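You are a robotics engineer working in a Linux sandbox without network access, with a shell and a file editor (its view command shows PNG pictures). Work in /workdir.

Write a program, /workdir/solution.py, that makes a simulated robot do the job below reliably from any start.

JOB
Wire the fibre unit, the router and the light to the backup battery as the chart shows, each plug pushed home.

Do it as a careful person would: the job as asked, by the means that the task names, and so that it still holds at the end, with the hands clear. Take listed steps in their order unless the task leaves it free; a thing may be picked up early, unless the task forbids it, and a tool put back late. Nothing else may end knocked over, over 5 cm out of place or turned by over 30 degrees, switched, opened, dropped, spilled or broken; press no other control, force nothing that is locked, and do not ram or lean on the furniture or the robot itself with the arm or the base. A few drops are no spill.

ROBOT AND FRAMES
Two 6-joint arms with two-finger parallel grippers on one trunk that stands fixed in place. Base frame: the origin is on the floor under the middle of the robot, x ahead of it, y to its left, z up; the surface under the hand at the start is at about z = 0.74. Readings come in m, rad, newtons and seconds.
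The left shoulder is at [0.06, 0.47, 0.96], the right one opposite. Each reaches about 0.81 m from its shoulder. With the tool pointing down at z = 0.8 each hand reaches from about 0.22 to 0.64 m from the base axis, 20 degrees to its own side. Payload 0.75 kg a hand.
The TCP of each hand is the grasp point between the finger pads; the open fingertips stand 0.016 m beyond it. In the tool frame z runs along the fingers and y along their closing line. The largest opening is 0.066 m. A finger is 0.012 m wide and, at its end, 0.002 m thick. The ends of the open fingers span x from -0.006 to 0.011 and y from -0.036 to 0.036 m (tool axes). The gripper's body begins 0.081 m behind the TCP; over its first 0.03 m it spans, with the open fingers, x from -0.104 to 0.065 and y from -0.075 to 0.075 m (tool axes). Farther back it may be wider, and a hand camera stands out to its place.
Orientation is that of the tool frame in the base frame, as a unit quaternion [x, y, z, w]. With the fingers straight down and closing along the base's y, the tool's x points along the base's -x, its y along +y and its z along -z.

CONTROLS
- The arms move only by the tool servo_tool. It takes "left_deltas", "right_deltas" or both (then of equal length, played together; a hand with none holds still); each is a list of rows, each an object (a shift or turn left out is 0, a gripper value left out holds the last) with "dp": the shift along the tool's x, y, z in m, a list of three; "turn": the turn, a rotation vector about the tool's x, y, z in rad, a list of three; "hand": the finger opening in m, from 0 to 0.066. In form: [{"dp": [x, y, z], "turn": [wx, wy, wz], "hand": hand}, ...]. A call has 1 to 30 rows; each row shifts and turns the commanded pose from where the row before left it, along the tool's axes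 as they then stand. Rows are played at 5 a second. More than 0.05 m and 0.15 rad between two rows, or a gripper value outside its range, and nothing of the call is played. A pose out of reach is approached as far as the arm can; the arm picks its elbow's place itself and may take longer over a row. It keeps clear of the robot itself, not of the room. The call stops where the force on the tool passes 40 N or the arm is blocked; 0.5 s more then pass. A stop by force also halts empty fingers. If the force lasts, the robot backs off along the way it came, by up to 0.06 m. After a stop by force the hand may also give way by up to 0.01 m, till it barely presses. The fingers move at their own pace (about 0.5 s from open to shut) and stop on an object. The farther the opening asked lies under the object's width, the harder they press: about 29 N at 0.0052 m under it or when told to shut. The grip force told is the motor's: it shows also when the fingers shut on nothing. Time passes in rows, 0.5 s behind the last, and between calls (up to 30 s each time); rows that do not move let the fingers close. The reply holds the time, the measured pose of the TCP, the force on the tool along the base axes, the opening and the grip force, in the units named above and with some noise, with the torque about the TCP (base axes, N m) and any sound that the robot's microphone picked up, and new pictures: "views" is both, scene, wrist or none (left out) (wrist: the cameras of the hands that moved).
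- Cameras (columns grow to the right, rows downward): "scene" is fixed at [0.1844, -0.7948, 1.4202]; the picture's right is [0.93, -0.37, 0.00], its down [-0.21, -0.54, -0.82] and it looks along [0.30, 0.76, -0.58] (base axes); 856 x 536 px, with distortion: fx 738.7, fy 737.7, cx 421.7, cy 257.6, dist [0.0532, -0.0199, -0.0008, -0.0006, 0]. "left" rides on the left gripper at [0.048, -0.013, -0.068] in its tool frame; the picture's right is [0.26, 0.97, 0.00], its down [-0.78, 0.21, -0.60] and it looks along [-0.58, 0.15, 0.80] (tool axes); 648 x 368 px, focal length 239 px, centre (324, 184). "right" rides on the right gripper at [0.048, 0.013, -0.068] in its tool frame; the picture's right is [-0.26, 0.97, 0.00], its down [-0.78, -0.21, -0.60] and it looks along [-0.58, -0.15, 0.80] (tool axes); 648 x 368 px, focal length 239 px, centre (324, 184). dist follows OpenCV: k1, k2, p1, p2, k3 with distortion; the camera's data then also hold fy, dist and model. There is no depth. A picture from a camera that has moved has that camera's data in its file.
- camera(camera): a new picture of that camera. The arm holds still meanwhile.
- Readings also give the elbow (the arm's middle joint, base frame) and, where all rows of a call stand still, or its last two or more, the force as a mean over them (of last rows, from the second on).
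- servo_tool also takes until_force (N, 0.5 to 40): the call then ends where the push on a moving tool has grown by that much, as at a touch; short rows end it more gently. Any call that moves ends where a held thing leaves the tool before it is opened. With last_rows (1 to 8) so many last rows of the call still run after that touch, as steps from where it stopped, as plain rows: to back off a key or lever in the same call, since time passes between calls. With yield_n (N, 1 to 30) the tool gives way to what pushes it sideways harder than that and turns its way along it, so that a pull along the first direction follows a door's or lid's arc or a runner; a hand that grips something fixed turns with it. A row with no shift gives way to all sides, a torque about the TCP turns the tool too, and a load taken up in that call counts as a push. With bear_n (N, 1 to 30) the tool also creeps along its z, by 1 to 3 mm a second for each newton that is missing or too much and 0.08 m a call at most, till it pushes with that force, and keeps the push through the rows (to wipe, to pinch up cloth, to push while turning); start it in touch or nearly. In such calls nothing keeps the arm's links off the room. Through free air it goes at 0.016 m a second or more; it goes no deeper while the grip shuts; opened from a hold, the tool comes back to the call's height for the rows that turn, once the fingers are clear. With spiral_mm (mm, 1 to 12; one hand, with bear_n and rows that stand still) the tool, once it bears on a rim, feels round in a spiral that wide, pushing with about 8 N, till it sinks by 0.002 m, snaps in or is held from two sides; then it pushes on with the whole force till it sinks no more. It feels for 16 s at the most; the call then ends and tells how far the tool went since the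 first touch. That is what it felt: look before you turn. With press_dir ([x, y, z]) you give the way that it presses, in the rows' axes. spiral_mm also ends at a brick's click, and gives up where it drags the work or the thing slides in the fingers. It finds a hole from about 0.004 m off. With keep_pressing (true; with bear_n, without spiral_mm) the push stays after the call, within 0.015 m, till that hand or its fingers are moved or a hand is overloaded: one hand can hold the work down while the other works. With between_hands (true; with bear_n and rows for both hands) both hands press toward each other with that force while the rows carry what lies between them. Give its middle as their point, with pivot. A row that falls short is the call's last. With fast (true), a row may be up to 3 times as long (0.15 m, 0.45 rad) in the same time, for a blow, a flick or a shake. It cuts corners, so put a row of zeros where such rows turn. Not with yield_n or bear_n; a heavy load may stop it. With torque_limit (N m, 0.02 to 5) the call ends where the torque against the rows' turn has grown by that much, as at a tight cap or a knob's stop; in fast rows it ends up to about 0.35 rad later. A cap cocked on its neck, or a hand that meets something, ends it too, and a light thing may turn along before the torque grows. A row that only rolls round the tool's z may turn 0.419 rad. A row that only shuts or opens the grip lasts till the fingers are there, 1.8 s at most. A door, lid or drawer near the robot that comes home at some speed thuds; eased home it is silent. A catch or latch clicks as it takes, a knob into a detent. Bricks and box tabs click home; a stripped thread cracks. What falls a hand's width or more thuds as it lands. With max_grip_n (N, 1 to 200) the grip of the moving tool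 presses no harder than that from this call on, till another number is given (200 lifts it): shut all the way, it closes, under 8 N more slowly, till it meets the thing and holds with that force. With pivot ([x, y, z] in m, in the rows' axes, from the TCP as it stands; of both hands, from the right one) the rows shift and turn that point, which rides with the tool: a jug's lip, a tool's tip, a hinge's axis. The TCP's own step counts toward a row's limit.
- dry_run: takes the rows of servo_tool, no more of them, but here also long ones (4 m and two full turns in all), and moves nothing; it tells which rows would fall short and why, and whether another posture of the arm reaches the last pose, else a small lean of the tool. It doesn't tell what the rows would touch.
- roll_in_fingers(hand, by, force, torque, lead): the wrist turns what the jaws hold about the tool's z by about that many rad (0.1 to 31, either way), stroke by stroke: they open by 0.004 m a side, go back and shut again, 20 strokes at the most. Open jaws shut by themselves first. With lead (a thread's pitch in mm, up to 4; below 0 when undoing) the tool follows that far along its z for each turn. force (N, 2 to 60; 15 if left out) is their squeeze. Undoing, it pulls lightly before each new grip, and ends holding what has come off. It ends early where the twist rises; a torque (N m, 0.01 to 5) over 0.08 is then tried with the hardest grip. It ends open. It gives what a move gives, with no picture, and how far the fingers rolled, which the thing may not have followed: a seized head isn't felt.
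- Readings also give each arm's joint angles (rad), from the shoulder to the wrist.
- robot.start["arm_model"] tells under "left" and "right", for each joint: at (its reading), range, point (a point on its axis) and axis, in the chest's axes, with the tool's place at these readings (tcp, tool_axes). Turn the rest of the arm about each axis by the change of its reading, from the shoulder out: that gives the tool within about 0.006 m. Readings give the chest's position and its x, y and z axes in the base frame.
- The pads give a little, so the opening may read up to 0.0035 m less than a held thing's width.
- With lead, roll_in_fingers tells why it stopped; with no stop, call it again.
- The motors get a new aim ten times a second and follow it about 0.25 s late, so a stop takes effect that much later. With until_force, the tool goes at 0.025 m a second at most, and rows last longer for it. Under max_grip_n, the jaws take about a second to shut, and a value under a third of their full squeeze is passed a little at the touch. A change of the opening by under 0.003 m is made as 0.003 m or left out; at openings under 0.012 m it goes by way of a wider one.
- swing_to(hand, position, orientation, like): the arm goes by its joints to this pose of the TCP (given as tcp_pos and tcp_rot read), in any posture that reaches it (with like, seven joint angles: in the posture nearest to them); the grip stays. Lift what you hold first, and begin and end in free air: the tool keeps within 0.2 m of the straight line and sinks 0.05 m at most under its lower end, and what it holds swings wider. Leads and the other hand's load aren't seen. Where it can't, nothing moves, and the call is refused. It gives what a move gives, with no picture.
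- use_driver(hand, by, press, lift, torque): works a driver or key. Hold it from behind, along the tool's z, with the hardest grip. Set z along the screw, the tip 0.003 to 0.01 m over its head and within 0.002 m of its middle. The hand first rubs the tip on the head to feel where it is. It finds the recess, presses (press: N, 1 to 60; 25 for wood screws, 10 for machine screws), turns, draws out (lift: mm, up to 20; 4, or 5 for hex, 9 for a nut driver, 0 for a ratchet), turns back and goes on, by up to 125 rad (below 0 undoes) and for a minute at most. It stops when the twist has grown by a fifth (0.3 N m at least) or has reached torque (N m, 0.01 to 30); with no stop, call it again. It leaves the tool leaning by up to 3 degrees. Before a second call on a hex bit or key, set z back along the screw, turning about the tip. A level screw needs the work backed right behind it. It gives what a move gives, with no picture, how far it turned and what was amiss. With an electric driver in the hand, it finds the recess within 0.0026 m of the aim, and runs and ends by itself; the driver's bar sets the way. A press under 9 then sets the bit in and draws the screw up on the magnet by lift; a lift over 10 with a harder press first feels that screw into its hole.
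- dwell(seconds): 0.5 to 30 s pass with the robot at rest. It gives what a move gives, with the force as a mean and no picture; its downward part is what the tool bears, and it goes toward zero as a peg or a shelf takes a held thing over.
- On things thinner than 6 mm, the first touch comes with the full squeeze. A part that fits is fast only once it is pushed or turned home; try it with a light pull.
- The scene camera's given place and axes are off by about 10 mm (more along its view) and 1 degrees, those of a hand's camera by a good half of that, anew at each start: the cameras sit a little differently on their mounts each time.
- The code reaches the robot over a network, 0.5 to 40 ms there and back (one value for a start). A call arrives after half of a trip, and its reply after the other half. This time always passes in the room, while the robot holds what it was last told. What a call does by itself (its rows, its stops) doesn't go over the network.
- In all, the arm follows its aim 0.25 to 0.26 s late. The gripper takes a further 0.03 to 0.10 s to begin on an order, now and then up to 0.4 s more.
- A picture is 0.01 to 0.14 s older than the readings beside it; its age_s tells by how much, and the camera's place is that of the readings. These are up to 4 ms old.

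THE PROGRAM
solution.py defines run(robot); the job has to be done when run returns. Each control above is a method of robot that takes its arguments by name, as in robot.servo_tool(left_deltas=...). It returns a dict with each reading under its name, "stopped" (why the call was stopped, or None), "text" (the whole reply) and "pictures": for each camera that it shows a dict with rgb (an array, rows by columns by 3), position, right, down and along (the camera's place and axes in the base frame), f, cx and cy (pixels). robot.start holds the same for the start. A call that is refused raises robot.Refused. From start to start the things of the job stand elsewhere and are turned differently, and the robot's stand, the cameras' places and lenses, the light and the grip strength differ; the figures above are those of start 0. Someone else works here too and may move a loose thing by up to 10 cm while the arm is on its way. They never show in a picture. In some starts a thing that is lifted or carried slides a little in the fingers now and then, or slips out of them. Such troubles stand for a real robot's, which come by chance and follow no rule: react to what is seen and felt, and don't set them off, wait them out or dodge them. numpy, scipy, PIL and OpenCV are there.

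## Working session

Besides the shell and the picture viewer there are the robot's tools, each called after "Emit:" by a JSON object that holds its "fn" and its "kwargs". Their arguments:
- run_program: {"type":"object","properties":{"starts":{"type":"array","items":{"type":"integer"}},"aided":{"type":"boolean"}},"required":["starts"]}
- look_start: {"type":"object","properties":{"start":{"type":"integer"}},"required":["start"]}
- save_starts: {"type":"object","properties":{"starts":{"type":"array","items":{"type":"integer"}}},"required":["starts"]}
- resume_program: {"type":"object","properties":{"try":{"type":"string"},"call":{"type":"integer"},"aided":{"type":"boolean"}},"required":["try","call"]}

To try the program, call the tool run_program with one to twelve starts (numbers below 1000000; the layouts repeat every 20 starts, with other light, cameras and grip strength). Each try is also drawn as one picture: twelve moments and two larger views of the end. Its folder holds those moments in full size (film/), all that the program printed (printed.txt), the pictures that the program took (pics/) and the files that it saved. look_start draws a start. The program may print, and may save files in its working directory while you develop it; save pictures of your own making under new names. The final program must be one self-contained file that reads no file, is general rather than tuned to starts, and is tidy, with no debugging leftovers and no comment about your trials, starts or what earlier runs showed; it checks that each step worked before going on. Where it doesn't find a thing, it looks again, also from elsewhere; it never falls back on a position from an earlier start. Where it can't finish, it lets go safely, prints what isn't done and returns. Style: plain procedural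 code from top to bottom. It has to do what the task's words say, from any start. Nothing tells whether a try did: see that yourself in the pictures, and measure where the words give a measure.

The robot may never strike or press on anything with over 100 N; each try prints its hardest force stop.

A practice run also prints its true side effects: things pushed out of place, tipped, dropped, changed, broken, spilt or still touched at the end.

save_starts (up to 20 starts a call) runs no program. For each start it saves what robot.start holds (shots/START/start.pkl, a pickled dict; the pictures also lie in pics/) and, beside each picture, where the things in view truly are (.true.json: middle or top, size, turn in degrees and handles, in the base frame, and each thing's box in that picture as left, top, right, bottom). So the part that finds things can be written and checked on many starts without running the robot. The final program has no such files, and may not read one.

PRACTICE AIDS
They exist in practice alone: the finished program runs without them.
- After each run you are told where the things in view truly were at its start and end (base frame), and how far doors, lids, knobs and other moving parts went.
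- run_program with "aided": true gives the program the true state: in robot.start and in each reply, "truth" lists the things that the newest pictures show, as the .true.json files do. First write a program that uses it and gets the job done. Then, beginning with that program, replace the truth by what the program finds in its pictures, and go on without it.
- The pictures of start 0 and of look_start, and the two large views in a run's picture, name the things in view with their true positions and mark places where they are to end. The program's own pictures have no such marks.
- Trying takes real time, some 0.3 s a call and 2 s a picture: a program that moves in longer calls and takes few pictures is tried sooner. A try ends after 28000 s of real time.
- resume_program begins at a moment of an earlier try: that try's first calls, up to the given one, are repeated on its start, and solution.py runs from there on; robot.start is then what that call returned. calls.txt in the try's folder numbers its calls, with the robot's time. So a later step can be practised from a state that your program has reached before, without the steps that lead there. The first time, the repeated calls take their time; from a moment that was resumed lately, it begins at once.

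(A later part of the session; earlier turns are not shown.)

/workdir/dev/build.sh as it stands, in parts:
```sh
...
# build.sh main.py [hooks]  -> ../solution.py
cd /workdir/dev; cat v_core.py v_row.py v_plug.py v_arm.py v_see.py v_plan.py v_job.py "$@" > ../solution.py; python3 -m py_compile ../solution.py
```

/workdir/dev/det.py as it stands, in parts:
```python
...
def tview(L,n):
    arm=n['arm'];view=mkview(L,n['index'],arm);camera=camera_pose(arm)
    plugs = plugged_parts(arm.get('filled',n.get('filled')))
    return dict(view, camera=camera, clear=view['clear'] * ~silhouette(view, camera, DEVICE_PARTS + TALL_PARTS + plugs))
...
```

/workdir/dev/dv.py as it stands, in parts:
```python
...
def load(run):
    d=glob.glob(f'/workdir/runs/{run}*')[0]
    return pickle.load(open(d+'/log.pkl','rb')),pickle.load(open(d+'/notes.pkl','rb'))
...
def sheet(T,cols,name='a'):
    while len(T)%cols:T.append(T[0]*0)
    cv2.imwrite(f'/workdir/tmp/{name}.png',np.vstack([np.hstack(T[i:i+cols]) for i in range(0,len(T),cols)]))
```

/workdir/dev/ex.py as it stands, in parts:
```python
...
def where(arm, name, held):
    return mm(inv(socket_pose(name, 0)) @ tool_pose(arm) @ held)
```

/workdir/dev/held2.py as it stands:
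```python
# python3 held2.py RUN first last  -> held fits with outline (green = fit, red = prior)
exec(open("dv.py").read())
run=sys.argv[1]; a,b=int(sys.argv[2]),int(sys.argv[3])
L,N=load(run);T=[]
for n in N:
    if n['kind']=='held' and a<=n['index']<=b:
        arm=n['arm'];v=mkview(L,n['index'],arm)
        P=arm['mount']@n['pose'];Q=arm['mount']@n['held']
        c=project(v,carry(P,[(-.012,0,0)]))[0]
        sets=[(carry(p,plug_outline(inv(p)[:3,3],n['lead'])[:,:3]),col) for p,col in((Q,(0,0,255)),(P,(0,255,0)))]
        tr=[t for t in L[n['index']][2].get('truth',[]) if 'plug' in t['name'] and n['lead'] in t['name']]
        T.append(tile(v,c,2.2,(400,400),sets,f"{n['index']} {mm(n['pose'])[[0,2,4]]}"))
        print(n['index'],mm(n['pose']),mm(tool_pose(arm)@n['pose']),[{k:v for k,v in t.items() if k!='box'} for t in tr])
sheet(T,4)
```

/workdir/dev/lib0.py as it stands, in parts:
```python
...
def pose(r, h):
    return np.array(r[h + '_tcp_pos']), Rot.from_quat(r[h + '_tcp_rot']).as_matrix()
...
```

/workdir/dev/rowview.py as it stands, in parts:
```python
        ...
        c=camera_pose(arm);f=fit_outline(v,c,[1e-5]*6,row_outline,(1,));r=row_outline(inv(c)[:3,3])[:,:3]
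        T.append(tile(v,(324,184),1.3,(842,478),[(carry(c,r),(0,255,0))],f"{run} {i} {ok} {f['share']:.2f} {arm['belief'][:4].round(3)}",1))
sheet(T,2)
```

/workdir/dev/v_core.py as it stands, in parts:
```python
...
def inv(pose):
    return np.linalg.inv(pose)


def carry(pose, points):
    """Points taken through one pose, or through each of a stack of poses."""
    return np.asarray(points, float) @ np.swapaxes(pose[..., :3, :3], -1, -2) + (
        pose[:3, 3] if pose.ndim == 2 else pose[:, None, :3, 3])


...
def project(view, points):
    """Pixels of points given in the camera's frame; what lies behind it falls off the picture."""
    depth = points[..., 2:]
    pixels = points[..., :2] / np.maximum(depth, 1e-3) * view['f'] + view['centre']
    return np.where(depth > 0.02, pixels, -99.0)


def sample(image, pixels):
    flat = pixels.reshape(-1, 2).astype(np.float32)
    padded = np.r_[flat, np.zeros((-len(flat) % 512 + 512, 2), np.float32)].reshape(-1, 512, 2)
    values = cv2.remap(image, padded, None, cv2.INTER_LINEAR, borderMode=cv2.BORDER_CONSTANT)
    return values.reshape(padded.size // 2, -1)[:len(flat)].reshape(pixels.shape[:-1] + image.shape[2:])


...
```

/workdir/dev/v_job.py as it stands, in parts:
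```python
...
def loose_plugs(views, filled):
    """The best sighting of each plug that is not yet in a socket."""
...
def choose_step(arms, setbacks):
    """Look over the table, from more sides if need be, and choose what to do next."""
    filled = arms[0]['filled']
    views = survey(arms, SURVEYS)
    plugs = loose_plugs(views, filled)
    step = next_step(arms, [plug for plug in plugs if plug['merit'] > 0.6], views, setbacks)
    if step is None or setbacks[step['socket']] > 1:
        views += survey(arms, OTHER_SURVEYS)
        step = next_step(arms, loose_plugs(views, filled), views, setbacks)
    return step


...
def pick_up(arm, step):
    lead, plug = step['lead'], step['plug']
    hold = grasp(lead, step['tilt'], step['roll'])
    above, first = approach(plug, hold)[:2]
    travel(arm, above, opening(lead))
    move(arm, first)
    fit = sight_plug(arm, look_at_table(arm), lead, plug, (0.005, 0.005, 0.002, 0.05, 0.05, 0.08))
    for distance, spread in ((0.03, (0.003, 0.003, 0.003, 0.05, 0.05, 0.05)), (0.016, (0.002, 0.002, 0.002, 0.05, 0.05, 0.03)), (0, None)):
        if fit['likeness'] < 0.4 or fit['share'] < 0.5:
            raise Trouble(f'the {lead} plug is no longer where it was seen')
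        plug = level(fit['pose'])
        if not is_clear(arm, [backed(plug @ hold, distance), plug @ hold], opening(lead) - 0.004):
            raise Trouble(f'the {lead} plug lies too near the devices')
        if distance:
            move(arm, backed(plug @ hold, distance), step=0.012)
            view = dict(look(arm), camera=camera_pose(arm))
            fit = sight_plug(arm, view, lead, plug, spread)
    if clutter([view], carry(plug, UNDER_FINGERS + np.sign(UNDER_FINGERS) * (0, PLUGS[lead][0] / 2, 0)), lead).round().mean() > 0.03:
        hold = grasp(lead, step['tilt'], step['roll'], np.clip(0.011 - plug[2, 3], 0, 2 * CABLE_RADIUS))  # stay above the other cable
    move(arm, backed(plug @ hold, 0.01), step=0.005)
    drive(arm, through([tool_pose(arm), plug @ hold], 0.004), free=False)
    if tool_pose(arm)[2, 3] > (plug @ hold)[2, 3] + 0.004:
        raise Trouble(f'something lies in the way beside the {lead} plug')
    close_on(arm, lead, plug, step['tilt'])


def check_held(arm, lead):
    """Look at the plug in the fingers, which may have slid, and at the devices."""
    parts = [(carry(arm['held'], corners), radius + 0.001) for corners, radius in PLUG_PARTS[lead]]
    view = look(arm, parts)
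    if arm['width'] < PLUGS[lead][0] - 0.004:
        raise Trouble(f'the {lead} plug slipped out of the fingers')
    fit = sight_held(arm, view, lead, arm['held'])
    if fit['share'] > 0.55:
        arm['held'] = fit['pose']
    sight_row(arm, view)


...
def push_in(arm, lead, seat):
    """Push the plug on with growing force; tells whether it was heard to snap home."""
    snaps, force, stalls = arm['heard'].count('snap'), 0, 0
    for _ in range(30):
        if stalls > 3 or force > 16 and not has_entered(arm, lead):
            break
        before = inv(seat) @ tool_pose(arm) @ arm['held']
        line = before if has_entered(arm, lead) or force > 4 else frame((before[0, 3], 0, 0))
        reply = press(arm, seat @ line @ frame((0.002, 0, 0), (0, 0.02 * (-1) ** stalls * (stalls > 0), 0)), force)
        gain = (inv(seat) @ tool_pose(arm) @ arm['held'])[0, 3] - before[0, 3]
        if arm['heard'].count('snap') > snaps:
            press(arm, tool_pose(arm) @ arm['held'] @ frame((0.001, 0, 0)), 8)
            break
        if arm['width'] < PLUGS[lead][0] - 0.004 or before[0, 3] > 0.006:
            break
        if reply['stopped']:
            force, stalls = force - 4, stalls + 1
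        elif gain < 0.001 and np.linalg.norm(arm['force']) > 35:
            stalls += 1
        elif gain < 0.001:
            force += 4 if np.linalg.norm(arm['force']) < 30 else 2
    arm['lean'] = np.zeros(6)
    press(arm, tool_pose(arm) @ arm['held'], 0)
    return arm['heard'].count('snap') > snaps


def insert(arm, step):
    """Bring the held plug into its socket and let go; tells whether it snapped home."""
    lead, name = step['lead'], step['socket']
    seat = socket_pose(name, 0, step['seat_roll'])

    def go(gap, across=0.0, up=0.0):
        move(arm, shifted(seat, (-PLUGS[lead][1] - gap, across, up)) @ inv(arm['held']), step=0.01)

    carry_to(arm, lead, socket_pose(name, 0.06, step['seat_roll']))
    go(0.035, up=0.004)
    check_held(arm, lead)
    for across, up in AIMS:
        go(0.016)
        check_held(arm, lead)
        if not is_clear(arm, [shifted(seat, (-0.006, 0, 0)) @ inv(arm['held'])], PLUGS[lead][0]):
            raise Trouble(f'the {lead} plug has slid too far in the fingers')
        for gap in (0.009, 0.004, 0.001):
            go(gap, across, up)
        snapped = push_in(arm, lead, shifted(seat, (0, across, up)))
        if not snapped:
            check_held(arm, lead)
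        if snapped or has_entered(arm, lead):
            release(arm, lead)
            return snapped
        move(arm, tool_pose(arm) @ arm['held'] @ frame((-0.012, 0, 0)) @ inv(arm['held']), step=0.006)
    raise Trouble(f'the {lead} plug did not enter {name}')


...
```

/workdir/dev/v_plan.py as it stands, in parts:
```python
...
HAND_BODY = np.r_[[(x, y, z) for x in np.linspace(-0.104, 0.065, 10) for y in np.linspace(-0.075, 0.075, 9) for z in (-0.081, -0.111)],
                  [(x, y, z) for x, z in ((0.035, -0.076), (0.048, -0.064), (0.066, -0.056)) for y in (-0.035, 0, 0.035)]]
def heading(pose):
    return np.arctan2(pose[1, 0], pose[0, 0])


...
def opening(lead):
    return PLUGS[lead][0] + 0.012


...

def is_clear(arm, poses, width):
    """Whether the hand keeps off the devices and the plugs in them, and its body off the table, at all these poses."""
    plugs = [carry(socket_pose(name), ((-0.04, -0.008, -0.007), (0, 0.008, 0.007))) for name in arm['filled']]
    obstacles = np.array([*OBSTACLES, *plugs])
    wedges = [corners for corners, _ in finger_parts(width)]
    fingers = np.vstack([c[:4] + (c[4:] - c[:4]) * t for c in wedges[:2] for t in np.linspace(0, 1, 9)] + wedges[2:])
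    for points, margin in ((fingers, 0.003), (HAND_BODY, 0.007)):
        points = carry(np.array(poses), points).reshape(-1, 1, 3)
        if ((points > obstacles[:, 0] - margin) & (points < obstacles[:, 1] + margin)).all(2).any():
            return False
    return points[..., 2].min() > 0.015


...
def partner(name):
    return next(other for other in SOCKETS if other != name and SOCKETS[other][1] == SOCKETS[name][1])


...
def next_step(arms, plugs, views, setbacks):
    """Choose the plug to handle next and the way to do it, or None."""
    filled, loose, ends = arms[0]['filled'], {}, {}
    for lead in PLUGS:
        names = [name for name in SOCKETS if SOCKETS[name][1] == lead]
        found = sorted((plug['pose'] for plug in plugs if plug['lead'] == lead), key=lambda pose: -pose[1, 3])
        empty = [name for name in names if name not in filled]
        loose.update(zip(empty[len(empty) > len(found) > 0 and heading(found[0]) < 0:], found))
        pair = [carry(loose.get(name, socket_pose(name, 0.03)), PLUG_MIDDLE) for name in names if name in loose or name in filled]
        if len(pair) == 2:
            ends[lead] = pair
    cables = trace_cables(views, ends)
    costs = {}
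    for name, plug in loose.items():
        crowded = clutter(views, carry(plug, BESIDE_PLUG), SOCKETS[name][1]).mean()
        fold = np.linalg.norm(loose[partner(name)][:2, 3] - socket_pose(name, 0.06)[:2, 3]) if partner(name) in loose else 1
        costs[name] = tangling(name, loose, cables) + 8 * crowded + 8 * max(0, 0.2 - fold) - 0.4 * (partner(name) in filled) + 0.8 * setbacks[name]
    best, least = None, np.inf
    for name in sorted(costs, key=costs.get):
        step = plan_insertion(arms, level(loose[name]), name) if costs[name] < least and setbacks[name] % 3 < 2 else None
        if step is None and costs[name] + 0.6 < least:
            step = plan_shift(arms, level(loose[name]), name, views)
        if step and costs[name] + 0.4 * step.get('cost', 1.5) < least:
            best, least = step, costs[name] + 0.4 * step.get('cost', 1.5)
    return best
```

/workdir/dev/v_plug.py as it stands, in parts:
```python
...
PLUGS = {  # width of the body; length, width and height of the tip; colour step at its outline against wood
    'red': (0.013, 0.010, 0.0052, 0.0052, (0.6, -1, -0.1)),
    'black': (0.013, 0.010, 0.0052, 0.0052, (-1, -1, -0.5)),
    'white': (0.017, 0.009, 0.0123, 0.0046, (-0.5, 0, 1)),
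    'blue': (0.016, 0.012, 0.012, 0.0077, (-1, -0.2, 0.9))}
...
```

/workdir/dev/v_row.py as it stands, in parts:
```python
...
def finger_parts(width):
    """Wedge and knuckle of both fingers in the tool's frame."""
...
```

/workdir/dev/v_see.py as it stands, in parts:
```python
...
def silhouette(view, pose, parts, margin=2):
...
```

```bash
cd /workdir; for s in 1 7 8; do grep SURVEY runs/011_start$s/out.txt | tail -2; done; cat dev/det.py; cat dev/cab.py; sed -n '/^333 /,/^520 /p' runs/011_start0/out.txt | cut -c1-250
```

```text
92 SURVEY t 152.0 black -132 -225 -96 m0.81 | black -100 92 85 m0.75 | blue -89 -52 -94 m0.88 | blue -86 246 91 m0.88 | red -209 -146 -94 m0.91 | white -121 -413 -101 m0.94 | white -56 -99 77 m0.78
142 SURVEY t 224.9 black -132 -225 -96 m0.82 | black -100 101 85 m0.58 | blue -87 12 -68 m0.90 | red -209 -145 -94 m0.91 | white -121 -413 -102 m0.94 | white -56 -99 78 m0.79
43 SURVEY t 80.4 black -97 159 82 m0.85 | black -97 -162 -88 m0.83 | blue -145 333 100 m0.96 | blue -86 37 -78 m0.92 | red -140 -353 -88 m0.93 | red -163 184 83 m0.91 | white -146 -246 -79 m0.86 | white -136 74 82 m0.86
93 SURVEY t 155.9 black -97 -162 -88 m0.84 | black -97 164 84 m0.59 | blue -73 17 -68 m0.90 | red -164 184 84 m0.92 | red -140 -353 -88 m0.91 | white -136 74 81 m0.88 | white -146 -247 -80 m0.83
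150 SURVEY t 235.8 black -115 125 92 m0.81 | black -84 -191 -82 m0.76 | blue -47 -42 -86 m0.87 | blue -67 258 94 m0.84 | red -98 -158 -79 m0.84 | white -62 -65 48 m0.86 | white -9 -273 -7 m0.79
201 SURVEY t 310.5 black -82 -196 -81 m0.68 | black -115 129 93 m0.56 | blue -88 21 -68 m0.89 | red -98 -157 -79 m0.84 | white -62 -65 48 m0.86 | white -9 -273 -7 m0.80
exec(open("dv.py").read())
def tview(L,n):
    arm=n['arm'];view=mkview(L,n['index'],arm);camera=camera_pose(arm)
    plugs = plugged_parts(arm.get('filled',n.get('filled')))
    return dict(view, camera=camera, clear=view['clear'] * ~silhouette(view, camera, DEVICE_PARTS + TALL_PARTS + plugs))
if __name__=='__main__':
    L,N=load(sys.argv[1]);T=[]
    for n in [n for n in N if n['kind']=='table' and n['index'] in map(int,sys.argv[2].split(','))]:
        v=tview(L,n);c=v['colours']
        im=np.stack([c['blue']+c['white'],c['black']+c['white'],c['red']+c['white']],-1)*(.4+.6*v['clear'][...,None])*255
        T+=[v['raw'][::-1,::-1,::-1],np.clip(im,0,255).astype(np.uint8)[::-1,::-1]]
        for lead in PLUGS:
            for p in find_plugs(v,lead):print(n['index'],lead,mm(p['pose']),{k:round(float(p[k]),2) for k in('share','likeness','outline','merit')})
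    sheet(T,2)
exec(open("det.py").read().split("if __name__")[0])
T=[];COL=dict(red=(0,0,255),black=(0,200,0),white=(255,255,255),blue=(255,100,0))
for run in sys.argv[1:]:
    L,N=load(run);views=[tview(L,n) for n in N if n['kind']=='table'][:6]
    ends={};plugs=[]
    for lead in PLUGS:
        found=[]
        for plug in sorted((p for v in views for p in find_plugs(v,lead)),key=lambda p:-p['merit']):
            if all(np.linalg.norm(carry(plug['pose'], PLUG_MIDDLE) - carry(o['pose'], PLUG_MIDDLE)) > 0.04 for o in found):found.append(plug)
        plugs+=found[:2]
        if len(found)>1:ends[lead]=[carry(p['pose'],PLUG_MIDDLE) for p in found[:2]]
    cab=trace_cables(views,ends);c,seen=colours_at(views,TABLE*(1,1,.4))
    im=sum(c[l][...,None]*np.array(COL[l]) for l in PLUGS)*.7+40*~seen[...,None];im=np.clip(im,0,255).astype(np.uint8)
    im=cv2.resize(im[::-1,::-1],None,fx=1.5,fy=1.5)
    for l,k in cab.items():
        u=(TABLE[-1,-1,:2]-k['line'])/.002*1.5;cv2.polylines(im,[u[:,::-1].astype(np.int32)],False,(0,255,255),1)
    cv2.putText(im,run[-2:]+' '+' '.join(f"{l}<{','.join(k['under'])}" for l,k in cab.items() if k['under']),(4,14),0,.5,(0,255,255),1);T.append(im)
    print(run,[(p['lead'],round(float(p['merit']),2)) for p in plugs])
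sheet(T,2)
333 SURVEY t 511.5 blue -107 20 -82 m0.87 | red -131 -156 -80 m0.88 | white -105 -35 75 m0.89
333  cables {'black': ['blue']}
333 STEP ('left', {'plug': '-106.9 20.4 5.1 -81.8 0.0 0.0', 'socket': 'router data', 'tilt': 0.47, 'roll': 0.0, 'seat_roll': 0.0, 'cost': 0.0}) cpu 49
336  plug -105.9 19.4 5.6 -81.2 0.1 0.3 s0.96 l0.86
338  plug -105.7 19.7 5.4 -81.0 -0.1 0.4 s0.95 l0.89
340  plug -106.0 19.3 5.5 -81.1 -0.5 0.6 s0.93 l0.82
343  closed 0.0152 off -1.0 1.5 5.9 -0.3 -0.2 0.2 [-5.5  7.1  3.8]
345  held tip 1.2 0.4 0.9 0.7 0.2 0.1 s0.91 l0.70
346    > servo_tool {'stopped': "stopped in row 12 (left hand): the force on the tool changed by as much as was asked; the commanded pose now lies on the row's line, as f
346 TROUBLE carry_to stopped in row 12 (left hand): the force on the tool changed by as much as was asked; the commanded pose now lies on the row's line, as far along as the tool got
366 SURVEY t 569.0 blue -89 47 -54 m0.82 | red -131 -158 -80 m0.85 | white -105 -34 76 m0.85
366  cables {'blue': ['black']}
366 STEP ('right', {'plug': '-105.5 -34.4 4.1 75.5 0.0 0.0', 'socket': 'battery 5 V', 'tilt': 0.47, 'roll': 0.0, 'seat_roll': 0.0, 'cost': 0.07}) cpu 53
369  plug -104.7 -35.6 6.6 73.2 2.0 -0.5 s1.00 l0.91
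371  plug -104.1 -35.3 6.7 72.7 2.3 0.2 s0.98 l0.88
373  plug -104.7 -35.0 6.2 72.7 1.7 0.3 s0.88 l0.82
376  closed 0.016 off 0.4 0.3 0.1 0.3 -0.1 -0.1 [-5.  -5.6  3.8]
378  held tip 6.0 -0.1 -8.9 -0.9 25.7 -0.1 s0.76 l0.86
378 TROUBLE carry_to a pose is out of reach
398 SURVEY t 622.6 blue -90 47 -54 m0.81 | red -131 -158 -80 m0.87 | white -104 -36 74 m0.84
398  cables {'red': ['blue'], 'black': ['blue']}
398 STEP ('left', {'plug': '-89.6 47.4 5.3 -54.3 0.0 0.0', 'socket': 'router data', 'tilt': 0.47, 'roll': 0.0, 'seat_roll': 0.0, 'cost': 0.01}) cpu 57
401  plug -88.1 47.1 5.9 -53.4 0.3 0.2 s0.92 l0.85
403  plug -88.0 47.1 5.5 -53.4 -0.2 0.3 s0.89 l0.83
405  plug -87.8 46.9 5.3 -53.6 -0.7 0.4 s0.90 l0.79
408  closed 0.0148 off 2.9 2.5 9.6 0.1 -0.9 0.0 [-2.9  6.1  6.9]
410  held tip 5.6 -0.2 -0.7 0.1 0.9 -0.3 s0.92 l0.66
411    > servo_tool {'stopped': "stopped in row 2 (left hand): the force on the tool changed by as much as was asked; the commanded pose now lies on the row's line, as fa
411 TROUBLE carry_to stopped in row 2 (left hand): the force on the tool changed by as much as was asked; the commanded pose now lies on the row's line, as far along as the tool got
417    > servo_tool {'heard': 'pop'}
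420  plug -1.5 290.7 36.5 1.0 -1.6 2.1 s0.94 l0.89
423  plug 0.0 234.7 36.2 1.1 -0.1 -0.0 s0.89 l0.99
426  plug -3.6 68.2 34.9 -1.0 3.5 -1.4 s0.30 l0.11
428  plug -5.8 68.5 35.7 0.5 0.9 -1.0 s0.28 l0.13
428 TROUBLE see_home the black plug is not home in router 12 V
434  plug -1.3 -261.4 36.5 -2.0 1.9 -0.9 s1.00 l0.91
437  plug 0.1 -35.8 35.4 -1.8 2.2 1.5 s0.91 l0.15
439  plug -0.3 -35.7 36.2 -1.1 0.1 0.2 s0.96 l0.20
454 SURVEY t 717.8 black -38 71 3 m0.82 | blue -96 48 -58 m0.82 | red -131 -158 -81 m0.85 | white -105 -35 74 m0.91
454  cables {'red': ['blue'], 'black': ['blue']}
454 STEP ('left', {'plug': '-38.1 71.0 6.4 2.8 0.0 0.0', 'socket': 'router 12 V', 'tilt': 0.47, 'roll': 0.0, 'seat_roll': 0.0, 'cost': 0.12}) cpu 67
457  plug -36.4 71.4 5.8 4.0 2.0 -1.7 s0.72 l0.90
459  plug -36.5 71.5 5.6 3.2 3.5 -5.1 s0.84 l0.90
461  plug -36.6 71.6 6.0 3.2 2.9 -4.6 s0.79 l0.87
464  closed 0.0121 off -0.7 1.1 -0.4 -0.1 0.2 0.4 [-4.3  6.2  2.9]
466  held tip -4.0 0.2 -8.7 -0.1 17.1 -0.0 s0.61 l0.59
469  held tip -0.3 -0.1 -7.6 0.1 2.6 -0.0 s0.79 l0.54
471  held tip -0.4 -0.1 0.6 0.1 -2.8 -0.1 s0.54 l0.24
491  push black False 0:-9.1 0:-6.6 0:-6.4 4:-6.3 8:-6.0 12:-6.0 12:-5.6 16:-4.4 16:-3.3 16:-1.9 16:0.0 16:1.6 16:3.8 16:5.4 16:7.2 16:8.5 0:8.4 max 36 yz [(-0.5, 0.3), (-6.7, -6.6), (-5.9, -14.3)]
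492  held tip -0.5 0.3 2.4 -0.2 0.6 0.1 s0.55 l0.02
496  plug -3.3 67.6 35.8 0.4 0.2 4.8 s0.22 l0.16
498  plug -3.2 68.2 35.5 -0.7 1.0 -1.8 s0.40 l0.19
498 TROUBLE see_home the black plug is not home in router 12 V
515 SURVEY t 800.2 black -8 70 2 m0.62 | blue -86 43 -56 m0.85 | red -130 -158 -80 m0.85 | white -104 -35 74 m0.93
515  cables {'blue': ['black']}
515 STEP ('left', {'plug': '-8.1 69.5 6.6 2.4 0.0 0.0', 'socket': 'router 12 V', 'tilt': 0.57, 'roll': 0.0, 'seat_roll': 0.0, 'cost': 0.41}) cpu 73
518  plug -6.8 69.8 6.8 2.4 -0.2 -0.8 s0.80 l0.53
520  plug -7.2 70.8 6.9 4.9 -0.7 -1.1 s0.29 l0.30
```

```bash
cd /workdir/dev; cat top.py; cat > mos.py <<'EOF'
# python3 mos.py RUN:idx RUN:idx ...  -> top-down mosaics of the survey that ended at idx
exec(open("det.py").read().split("if __name__")[0])
G=np.stack(np.meshgrid(np.arange(0.03,-0.29,-0.001),np.arange(0.45,-0.45,-0.001),0.004,indexing='ij'),-1)[:,:,0]
def mosaic(L,N,idx):
    ns=[n for n in N if n['kind']=='table' and idx-16<=n['index']<=idx]
    im=np.zeros(G.shape);near=np.full(G.shape[:2],np.inf)
    for n in ns:
        v=tview(L,n);at=carry(v['camera'],G);px=project(v,at)
        ok=sample(v['inside']*~silhouette(v,n['arm']['mount'],finger_parts(n['arm']['width'])),px)>.99
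        d=np.where(ok,np.linalg.norm(at,axis=-1),np.inf)
        c=sample(v['raw'].astype(np.float32),px);c*=170/np.median(v['raw'][...,0])
        im=np.where((d<near)[...,None],c,im);near=np.minimum(near,d)
    return np.clip(im,0,255).astype(np.uint8)[:,:,::-1].copy()
if __name__=='__main__':
    T=[];C={}
    for a in sys.argv[1:]:
        run,ids=a.split(':');L,N=C.setdefault(run,None) or load(run);C[run]=L,N
        for i in ids.split(','):
            im=mosaic(L,N,int(i));cv2.putText(im,f'{run} {i}',(4,14),0,.5,(0,255,255),1);T.append(im)
    sheet(T,2)
EOF
python3 mos.py 011_start0:43,94,146,282,333,366
```

```text
import pickle,json,cv2,numpy as np,sys
T=[]
for s in range(int(sys.argv[1]),int(sys.argv[2])):
    st=pickle.load(open(f'/workdir/shots/{s}/start.pkl','rb'));p=st['pictures']['scene']
    xs=np.arange(0.64,0.23,-0.0015);ys=np.arange(0.48,-0.48,-0.0015)
    P=np.stack(np.meshgrid(xs,ys,[0.745],indexing='ij'),-1)[:,:,0]
    R=np.array([p['right'],p['down'],p['along']]);q=(P-p['position'])@R.T
    K=np.array([[p['f'],0,p['cx']],[0,p.get('fy',p['f']),p['cy']],[0,0,1.]])
    uv=cv2.projectPoints(q.reshape(-1,3),np.zeros(3),np.zeros(3),K,np.array(p.get('dist',[0]*5),float))[0].reshape(*P.shape[:2],2).astype(np.float32)
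    im=cv2.remap(p['rgb'][:,:,::-1].copy(),uv,None,cv2.INTER_CUBIC);cv2.putText(im,str(s),(4,20),0,.7,(0,255,255),2);T.append(im)
while len(T)%3:T.append(T[0]*0)
cv2.imwrite('/workdir/tmp/a.png',np.vstack([np.hstack(T[i:i+3]) for i in range(0,len(T),3)]))
```

View /workdir/tmp/a.png

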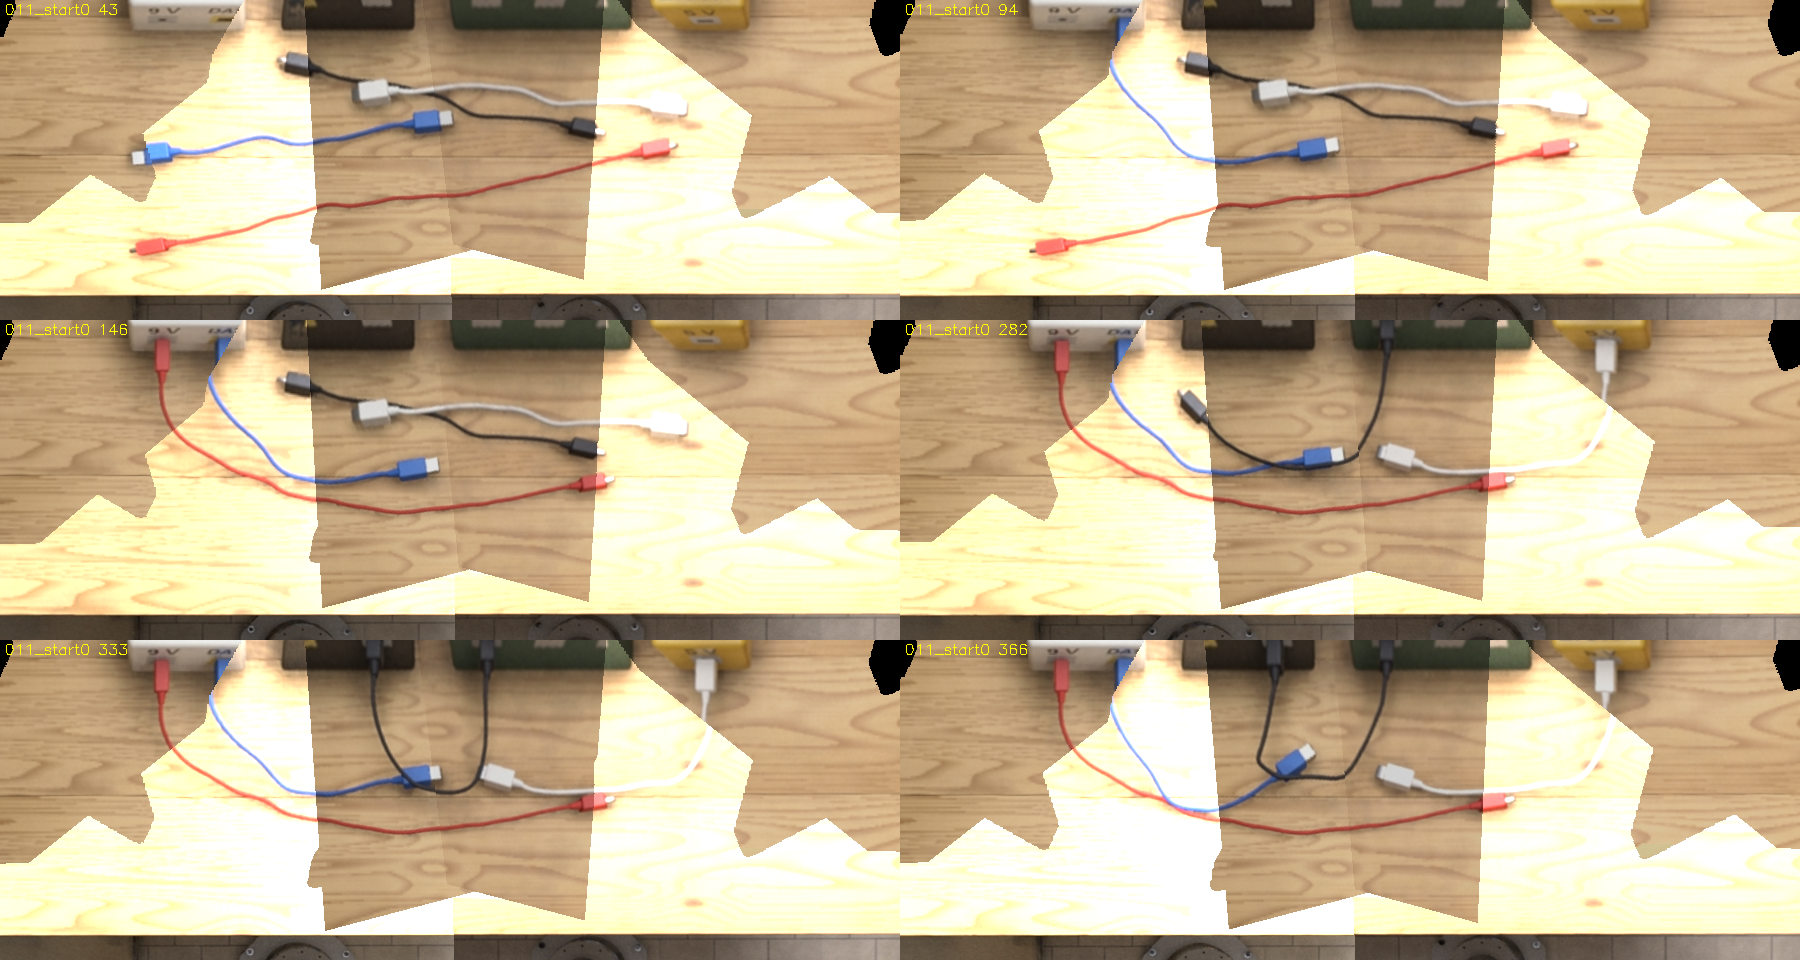

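```bash
cd /workdir/dev
python3 - <<'EOF'
import re
def sub(f,a,b):
    s=open(f).read();assert s.count(a)==1,(f,a,s.count(a));open(f,'w').write(s.replace(a,b))
sub('v_plan.py',"""    filled, loose, ends = arms[0]['filled'], {}, {}
""","""    filled, loose, ends, merits = arms[0]['filled'], {}, {}, {}
""")
sub('v_plan.py',"""        found = sorted((plug['pose'] for plug in plugs if plug['lead'] == lead), key=lambda pose: -pose[1, 3])
        empty = [name for name in names if name not in filled]
        loose.update(zip(empty[len(empty) > len(found) > 0 and heading(found[0]) < 0:], found))
""","""        found = sorted((plug for plug in plugs if plug['lead'] == lead), key=lambda plug: -plug['pose'][1, 3])
        empty = [name for name in names if name not in filled]
        if len(empty) > len(found) > 0 and heading(found[0]['pose']) < 0:
            empty = empty[1:]
        for name, plug in zip(empty, found):
            loose[name], merits[name] = plug['pose'], plug['merit']
""")
sub('v_plan.py',"- 0.4 * (partner(name) in filled) + 0.8 * setbacks[name]","- 0.4 * (partner(name) in filled) + 0.8 * setbacks[name] + 6 * max(0, 0.65 - merits[name])")
sub('v_plan.py',"def is_clear(arm, poses, width):","def is_clear(arm, poses, width, spare=0.003):")
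sub('v_plan.py',"((fingers, 0.003), (HAND_BODY, 0.007))","((fingers, 0.001 + spare / 1.5), (HAND_BODY, 0.004 + spare * 1.5))")
sub('v_job.py',"opening(lead) - 0.004):","opening(lead) - 0.004, 0):")
sub('v_job.py',"@ inv(arm['held'])], PLUGS[lead][0]):","@ inv(arm['held'])], PLUGS[lead][0], 0):")
sub('v_job.py',"""    plugs = loose_plugs(views, filled)
    step = next_step(arms, [plug for plug in plugs if plug['merit'] > 0.6], views, setbacks)
""","""    step = next_step(arms, loose_plugs(views, filled), views, setbacks)
""")
sub('v_job.py',"if fit['share'] > 0.55:","if fit['share'] > 5:")
sub('v_job.py',"for _ in range(30):\n        step","for _ in range(14):\n        step")
EOF
./build.sh hooks.py trace.py
```

```text
(no output)
```

Emit:
{"fn": "run_program", "kwargs": {"starts": [30,31,32,33,34,35,36,37,38,39], "aided": true}}

```text
start 30: the program ran to its end; ended at 707 s after 476 calls; force stops 0; side effects: none; picture: runs/012_start30/film.png
truly, at the start (base frame, m): blue lead middle [0.429, 0.224, 0.743]; blue plug middle [0.396, 0.357, 0.746], turned 14.0 degrees; blue plug middle [0.462, 0.09, 0.746], turned -166.0 degrees; black lead middle [0.361, 0.048, 0.743]; black plug middle [0.353, 0.193, 0.746], turned 3.0 degrees; black plug middle [0.37, -0.098, 0.746], turned -177.0 degrees; red lead middle [0.326, 0.037, 0.742]; red plug middle [0.352, 0.292, 0.746], turned -6.0 degrees; red plug middle [0.3, -0.217, 0.746], turned 174.0 degrees; white lead middle [0.426, -0.205, 0.743]; white plug middle [0.459, -0.063, 0.746], turned -13.0 degrees; white plug middle [0.394, -0.347, 0.746], turned 167.0 degrees; wiring chart middle [0.781, -0.099, 0.873], turned -79.0 degrees
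truly, at the end (base frame, m): blue lead middle [0.418, 0.194, 0.768]; blue plug middle [0.492, 0.247, 0.776], turned -90.0 degrees; blue plug middle [0.492, 0.149, 0.776], turned -90.0 degrees; black lead middle [0.414, 0.025, 0.764]; black plug middle [0.491, 0.081, 0.776], turned -90.0 degrees; black plug middle [0.491, -0.024, 0.776], turned -90.0 degrees; red lead middle [0.405, 0.111, 0.756]; red plug middle [0.491, 0.303, 0.776], turned -89.0 degrees; red plug middle [0.49, -0.079, 0.776], turned -91.0 degrees; white lead middle [0.414, -0.195, 0.766]; white plug middle [0.49, -0.135, 0.775], turned -92.0 degrees; white plug middle [0.49, -0.25, 0.776], turned -91.0 degrees
All eight plugs are home.

start 31: the program ran to its end; ended at 1060 s after 672 calls; force stops 0; side effects: none; picture: runs/012_start31/film.png
truly, at the start (base frame, m): blue lead middle [0.442, 0.199, 0.743]; blue plug middle [0.445, 0.337, 0.746], turned -1.0 degrees; blue plug middle [0.438, 0.062, 0.746], turned 179.0 degrees; black lead middle [0.47, 0.012, 0.743]; black plug middle [0.465, 0.158, 0.746], turned 2.0 degrees; black plug middle [0.475, -0.134, 0.746], turned -178.0 degrees; red lead middle [0.318, 0.011, 0.742]; red plug middle [0.348, 0.265, 0.746], turned -7.0 degrees; red plug middle [0.288, -0.243, 0.746], turned 173.0 degrees; white lead middle [0.44, -0.152, 0.743]; white plug middle [0.48, -0.012, 0.747], turned -17.0 degrees; white plug middle [0.402, -0.292, 0.746], turned 164.0 degrees
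truly, at the end (base frame, m): blue lead middle [0.417, 0.191, 0.772]; blue plug middle [0.492, 0.246, 0.776], turned -88.0 degrees; blue plug middle [0.492, 0.149, 0.776], turned -89.0 degrees; black lead middle [0.424, 0.014, 0.756]; black plug middle [0.49, 0.082, 0.775], turned -91.0 degrees; black plug middle [0.49, -0.024, 0.777], turned -89.0 degrees; red lead middle [0.418, 0.089, 0.759]; red plug middle [0.49, 0.302, 0.776], turned -87.0 degrees; red plug middle [0.489, -0.08, 0.777], turned -89.0 degrees; white lead middle [0.414, -0.194, 0.765]; white plug middle [0.49, -0.136, 0.776], turned -91.0 degrees; white plug middle [0.49, -0.25, 0.776], turned -88.0 degrees
stopped in row 10 (right hand): the force on the tool changed by as much as was asked; the commanded pose now lies on the row's line, as far along as the tool got
stopped in row 5 (right hand): the force on the tool changed by as much as was asked; the commanded pose now lies on the row's line, as far along as the tool got
stopped in row 3 (right hand): the force on the tool changed by as much as was asked; the commanded pose now lies on the row's line, as far along as the tool got
stopped in row 4 (right hand): the force on the tool changed by as much as was asked; the commanded pose now lies on the row's line, as far along as the tool got
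All eight plugs are home.

start 32: the program ran to its end; ended at 810 s after 513 calls; force stops 0; side effects: none; picture: runs/012_start32/film.png
truly, at the start (base frame, m): blue lead middle [0.523, 0.148, 0.743]; blue plug middle [0.517, 0.285, 0.746], turned 3.0 degrees; blue plug middle [0.529, 0.011, 0.746], turned -177.0 degrees; black lead middle [0.459, 0.033, 0.743]; black plug middle [0.415, 0.172, 0.746], turned 18.0 degrees; black plug middle [0.503, -0.106, 0.746], turned -162.0 degrees; red lead middle [0.38, 0.068, 0.742]; red plug middle [0.331, 0.319, 0.746], turned 11.0 degrees; red plug middle [0.429, -0.183, 0.746], turned -169.0 degrees; white lead middle [0.402, -0.243, 0.743]; white plug middle [0.387, -0.098, 0.746], turned 6.0 degrees; white plug middle [0.418, -0.388, 0.746], turned -174.0 degrees
truly, at the end (base frame, m): blue lead middle [0.474, 0.181, 0.772]; blue plug middle [0.542, 0.247, 0.776], turned -88.0 degrees; blue plug middle [0.542, 0.15, 0.776], turned -92.0 degrees; black lead middle [0.458, 0.053, 0.764]; black plug middle [0.506, 0.14, 0.771], turned -91.0 degrees; red lead middle [0.461, 0.096, 0.758]; red plug middle [0.54, 0.302, 0.776], turned -87.0 degrees; red plug middle [0.541, -0.08, 0.776], turned -91.0 degrees; white lead middle [0.464, -0.195, 0.765]; white plug middle [0.54, -0.25, 0.776], turned -90.0 degrees
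stopped in row 17 (left hand): the force on the tool changed by as much as was asked; the commanded pose now lies on the row's line, as far along as the tool got
no loose plug was found that a hand can take
Not wired: router 12 V

start 33: the program ran to its end; ended at 775 s after 510 calls; force stops 1, the hardest at 40 N; side effects: none; picture: runs/012_start33/film.png
truly, at the start (base frame, m): blue lead middle [0.472, 0.161, 0.743]; blue plug middle [0.448, 0.296, 0.746], turned 8.0 degrees; blue plug middle [0.508, 0.028, 0.746], turned -161.0 degrees; black lead middle [0.432, -0.084, 0.743]; black plug middle [0.444, 0.061, 0.746], turned -5.0 degrees; black plug middle [0.421, -0.23, 0.746], turned 175.0 degrees; red lead middle [0.392, 0.165, 0.742]; red plug middle [0.426, 0.419, 0.746], turned -9.0 degrees; red plug middle [0.361, -0.089, 0.746], turned 173.0 degrees; white lead middle [0.458, -0.228, 0.743]; white plug middle [0.489, -0.085, 0.746], turned -12.0 degrees; white plug middle [0.428, -0.37, 0.746], turned 168.0 degrees
truly, at the end (base frame, m): blue lead middle [0.511, 0.162, 0.781]; blue plug middle [0.542, 0.246, 0.776], turned -88.0 degrees; blue plug middle [0.542, 0.149, 0.776], turned -91.0 degrees; black lead middle [0.463, 0.023, 0.768]; black plug middle [0.54, 0.081, 0.777], turned -91.0 degrees; black plug middle [0.54, -0.024, 0.776], turned -89.0 degrees; red lead middle [0.456, 0.096, 0.755]; red plug middle [0.54, 0.303, 0.776], turned -89.0 degrees; red plug middle [0.54, -0.08, 0.776], turned -91.0 degrees; white lead middle [0.464, -0.196, 0.768]; white plug middle [0.54, -0.136, 0.776], turned -91.0 degrees; white plug middle [0.54, -0.25, 0.776], turned -90.0 degrees
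stopped in row 3 (left hand): the force on the tool passed its limit at 40 N (the readings are from after the stop); the commanded pose is now the measured one
All eight plugs are home.

start 34: the program ran to its end; ended at 737 s after 485 calls; force stops 0; side effects: none; picture: runs/012_start34/film.png
truly, at the start (base frame, m): blue lead middle [0.414, 0.189, 0.743]; blue plug middle [0.364, 0.317, 0.746], turned 21.0 degrees; blue plug middle [0.464, 0.061, 0.746], turned -159.0 degrees; black lead middle [0.437, 0.0, 0.743]; black plug middle [0.402, 0.142, 0.746], turned 14.0 degrees; black plug middle [0.472, -0.141, 0.746], turned -166.0 degrees; red lead middle [0.307, 0.119, 0.742]; red plug middle [0.311, 0.374, 0.746], turned -1.0 degrees; red plug middle [0.303, -0.137, 0.746], turned 179.0 degrees; white lead middle [0.361, -0.17, 0.743]; white plug middle [0.334, -0.026, 0.746], turned 10.0 degrees; white plug middle [0.387, -0.313, 0.746], turned -170.0 degrees
truly, at the end (base frame, m): blue lead middle [0.418, 0.193, 0.767]; blue plug middle [0.492, 0.247, 0.776], turned -89.0 degrees; blue plug middle [0.492, 0.149, 0.776], turned -90.0 degrees; black lead middle [0.415, 0.026, 0.762]; black plug middle [0.491, 0.082, 0.776], turned -91.0 degrees; black plug middle [0.491, -0.024, 0.776], turned -90.0 degrees; red lead middle [0.405, 0.111, 0.754]; red plug middle [0.491, 0.303, 0.776], turned -89.0 degrees; red plug middle [0.491, -0.08, 0.776], turned -91.0 degrees; white lead middle [0.414, -0.196, 0.765]; white plug middle [0.49, -0.136, 0.775], turned -91.0 degrees; white plug middle [0.49, -0.25, 0.776], turned -90.0 degrees
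All eight plugs are home.

start 35: the program ran to its end; ended at 759 s after 494 calls; force stops 0; side effects: none; picture: runs/012_start35/film.png
truly, at the start (base frame, m): blue lead middle [0.422, 0.181, 0.743]; blue plug middle [0.419, 0.318, 0.746], turned 1.0 degrees; blue plug middle [0.426, 0.043, 0.746], turned -179.0 degrees; black lead middle [0.48, -0.111, 0.743]; black plug middle [0.475, 0.035, 0.746], turned 1.0 degrees; black plug middle [0.476, -0.256, 0.746], turned 174.0 degrees; red lead middle [0.358, -0.033, 0.742]; red plug middle [0.34, 0.222, 0.746], turned 4.0 degrees; red plug middle [0.377, -0.288, 0.746], turned -176.0 degrees; white lead middle [0.422, -0.279, 0.743]; white plug middle [0.453, -0.137, 0.746], turned -10.0 degrees; white plug middle [0.385, -0.42, 0.746], turned 165.0 degrees
truly, at the end (base frame, m): blue lead middle [0.417, 0.145, 0.768]; blue plug middle [0.492, 0.197, 0.776], turned -90.0 degrees; blue plug middle [0.492, 0.099, 0.776], turned -90.0 degrees; black lead middle [0.414, -0.025, 0.768]; black plug middle [0.491, 0.031, 0.776], turned -90.0 degrees; black plug middle [0.491, -0.074, 0.777], turned -90.0 degrees; red lead middle [0.405, 0.062, 0.755]; red plug middle [0.49, 0.253, 0.776], turned -89.0 degrees; red plug middle [0.491, -0.13, 0.776], turned -91.0 degrees; white lead middle [0.414, -0.245, 0.763]
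All eight plugs are home.

start 36: the program ran to its end; ended at 696 s after 466 calls; force stops 0; side effects: none; picture: runs/012_start36/film.png
truly, at the start (base frame, m): blue lead middle [0.478, 0.075, 0.743]; blue plug middle [0.488, 0.212, 0.746], turned -4.0 degrees; blue plug middle [0.468, -0.062, 0.746], turned 176.0 degrees; black lead middle [0.357, -0.124, 0.744]; black plug middle [0.3, 0.008, 0.746], turned 14.0 degrees; black plug middle [0.446, -0.237, 0.746], turned -134.0 degrees; red lead middle [0.388, 0.022, 0.742]; red plug middle [0.429, 0.274, 0.746], turned -8.0 degrees; red plug middle [0.354, -0.231, 0.746], turned -178.0 degrees; white lead middle [0.446, -0.193, 0.745]; white plug middle [0.532, -0.077, 0.746], turned -43.0 degrees; white plug middle [0.389, -0.325, 0.747], turned 165.0 degrees
truly, at the end (base frame, m): blue lead middle [0.468, 0.144, 0.769]; blue plug middle [0.542, 0.197, 0.776], turned -91.0 degrees; blue plug middle [0.542, 0.099, 0.777], turned -90.0 degrees; black lead middle [0.466, -0.025, 0.76]; black plug middle [0.54, 0.031, 0.776], turned -91.0 degrees; black plug middle [0.541, -0.074, 0.776], turned -91.0 degrees; red lead middle [0.455, 0.062, 0.755]; red plug middle [0.541, 0.253, 0.776], turned -89.0 degrees; red plug middle [0.541, -0.13, 0.776], turned -91.0 degrees; white lead middle [0.464, -0.25, 0.769]; white plug middle [0.54, -0.186, 0.776], turned -89.0 degrees; white plug middle [0.54, -0.301, 0.776], turned -89.0 degrees
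All eight plugs are home.

start 37: the program ran to its end; ended at 706 s after 464 calls; force stops 0; side effects: none; picture: runs/012_start37/film.png
truly, at the start (base frame, m): blue lead middle [0.437, 0.15, 0.743]; blue plug middle [0.407, 0.284, 0.746], turned 12.0 degrees; blue plug middle [0.466, 0.016, 0.746], turned -168.0 degrees; black lead middle [0.385, 0.006, 0.743]; black plug middle [0.352, 0.148, 0.746], turned 13.0 degrees; black plug middle [0.419, -0.135, 0.746], turned -167.0 degrees; red lead middle [0.301, 0.005, 0.742]; red plug middle [0.299, 0.261, 0.746], turned 1.0 degrees; red plug middle [0.304, -0.251, 0.746], turned -179.0 degrees; white lead middle [0.341, -0.061, 0.743]; white plug middle [0.341, 0.085, 0.746], turned 0.0 degrees; white plug middle [0.341, -0.206, 0.746], turned 180.0 degrees
truly, at the end (base frame, m): blue lead middle [0.417, 0.145, 0.769]; blue plug middle [0.492, 0.197, 0.776], turned -91.0 degrees; blue plug middle [0.492, 0.1, 0.776], turned -91.0 degrees; black lead middle [0.414, -0.025, 0.763]; black plug middle [0.491, 0.031, 0.776], turned -90.0 degrees; black plug middle [0.491, -0.074, 0.776], turned -90.0 degrees; red lead middle [0.405, 0.061, 0.755]; red plug middle [0.49, 0.253, 0.775], turned -89.0 degrees; red plug middle [0.491, -0.129, 0.776], turned -91.0 degrees; white lead middle [0.414, -0.246, 0.768]; white plug middle [0.49, -0.3, 0.776], turned -90.0 degrees
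All eight plugs are home.

start 38: the program ran to its end; ended at 1111 s after 674 calls; force stops 2, the hardest at 40 N; side effects: none; picture: runs/012_start38/film.png
truly, at the start (base frame, m): blue lead middle [0.485, 0.106, 0.743]; blue plug middle [0.457, 0.241, 0.746], turned 12.0 degrees; blue plug middle [0.513, -0.028, 0.746], turned -168.0 degrees; black lead middle [0.407, -0.059, 0.743]; black plug middle [0.39, 0.085, 0.746], turned 14.0 degrees; black plug middle [0.413, -0.204, 0.746], turned -177.0 degrees; red lead middle [0.335, 0.067, 0.742]; red plug middle [0.353, 0.322, 0.746], turned -4.0 degrees; red plug middle [0.316, -0.188, 0.746], turned 176.0 degrees; white lead middle [0.454, -0.152, 0.744]; white plug middle [0.365, -0.043, 0.747], turned 54.0 degrees; white plug middle [0.498, -0.288, 0.746], turned -173.0 degrees
truly, at the end (base frame, m): blue lead middle [0.451, 0.174, 0.757]; blue plug middle [0.542, 0.247, 0.776], turned -89.0 degrees; blue plug middle [0.437, 0.046, 0.747], turned -173.0 degrees; black lead middle [0.464, 0.031, 0.773]; black plug middle [0.54, 0.08, 0.777], turned -88.0 degrees; black plug middle [0.54, -0.024, 0.776], turned -90.0 degrees; red lead middle [0.454, 0.11, 0.755]; red plug middle [0.54, 0.302, 0.776], turned -88.0 degrees; red plug middle [0.54, -0.079, 0.776], turned -92.0 degrees; white lead middle [0.464, -0.196, 0.766]; white plug middle [0.54, -0.25, 0.776], turned -90.0 degrees
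stopped in row 2 (left hand): the force on the tool passed its limit at 40 N (the readings are from after the stop); the commanded pose is now the measured one
something lies in the way beside the blue plug
something lies in the way beside the blue plug
stopped in row 3 (left hand): the force on the tool changed by as much as was asked; the commanded pose now lies on the row's line, as far along as the tool got
something lies in the way beside the blue plug
something lies in the way beside the blue plug
the blue plug slipped out of the fingers
Not wired: router data

start 39: the program ran to its end; ended at 1257 s after 750 calls; force stops 2, the hardest at 40 N; side effects: none; picture: runs/012_start39/film.png
truly, at the start (base frame, m): blue lead middle [0.495, 0.101, 0.743]; blue plug middle [0.47, 0.236, 0.746], turned 11.0 degrees; blue plug middle [0.521, -0.034, 0.746], turned -169.0 degrees; black lead middle [0.42, 0.033, 0.743]; black plug middle [0.396, 0.177, 0.746], turned 9.0 degrees; black plug middle [0.443, -0.11, 0.746], turned -171.0 degrees; red lead middle [0.35, 0.027, 0.742]; red plug middle [0.368, 0.282, 0.746], turned -4.0 degrees; red plug middle [0.332, -0.228, 0.746], turned 176.0 degrees; white lead middle [0.424, -0.101, 0.743]; white plug middle [0.388, 0.04, 0.746], turned 14.0 degrees; white plug middle [0.459, -0.242, 0.746], turned -166.0 degrees
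truly, at the end (base frame, m): blue lead middle [0.482, 0.17, 0.775]; blue plug middle [0.541, 0.246, 0.776], turned -88.0 degrees; blue plug middle [0.541, 0.148, 0.776], turned -87.0 degrees; black lead middle [0.446, 0.042, 0.752]; black plug middle [0.462, 0.156, 0.747], turned -56.0 degrees; black plug middle [0.54, -0.024, 0.776], turned -90.0 degrees; red lead middle [0.468, 0.096, 0.765]; red plug middle [0.54, 0.303, 0.776], turned -89.0 degrees; red plug middle [0.541, -0.08, 0.776], turned -91.0 degrees; white lead middle [0.464, -0.196, 0.766]; white plug middle [0.54, -0.136, 0.776], turned -91.0 degrees; white plug middle [0.54, -0.25, 0.776], turned -90.0 degrees
stopped in row 14 (left hand): the force on the tool changed by as much as was asked; the commanded pose now lies on the row's line, as far along as the tool got
the black plug is no longer where it was seen
something lies in the way beside the black plug
stopped in row 4 (left hand): the force on the tool passed its limit at 40 N (the readings are from after the stop); the commanded pose is now the measured one
stopped in row 9 (left hand): the force on the tool changed by as much as was asked; the commanded pose now lies on the row's line, as far along as the tool got
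stopped in row 4 (left hand): the force on the tool changed by as much as was asked; the commanded pose now lies on the row's line, as far along as the tool got
stopped in row 4 (left hand): the force on the tool passed its limit at 40 N (the readings are from after the stop); the commanded pose is now the measured one
Not wired: router 12 V
```

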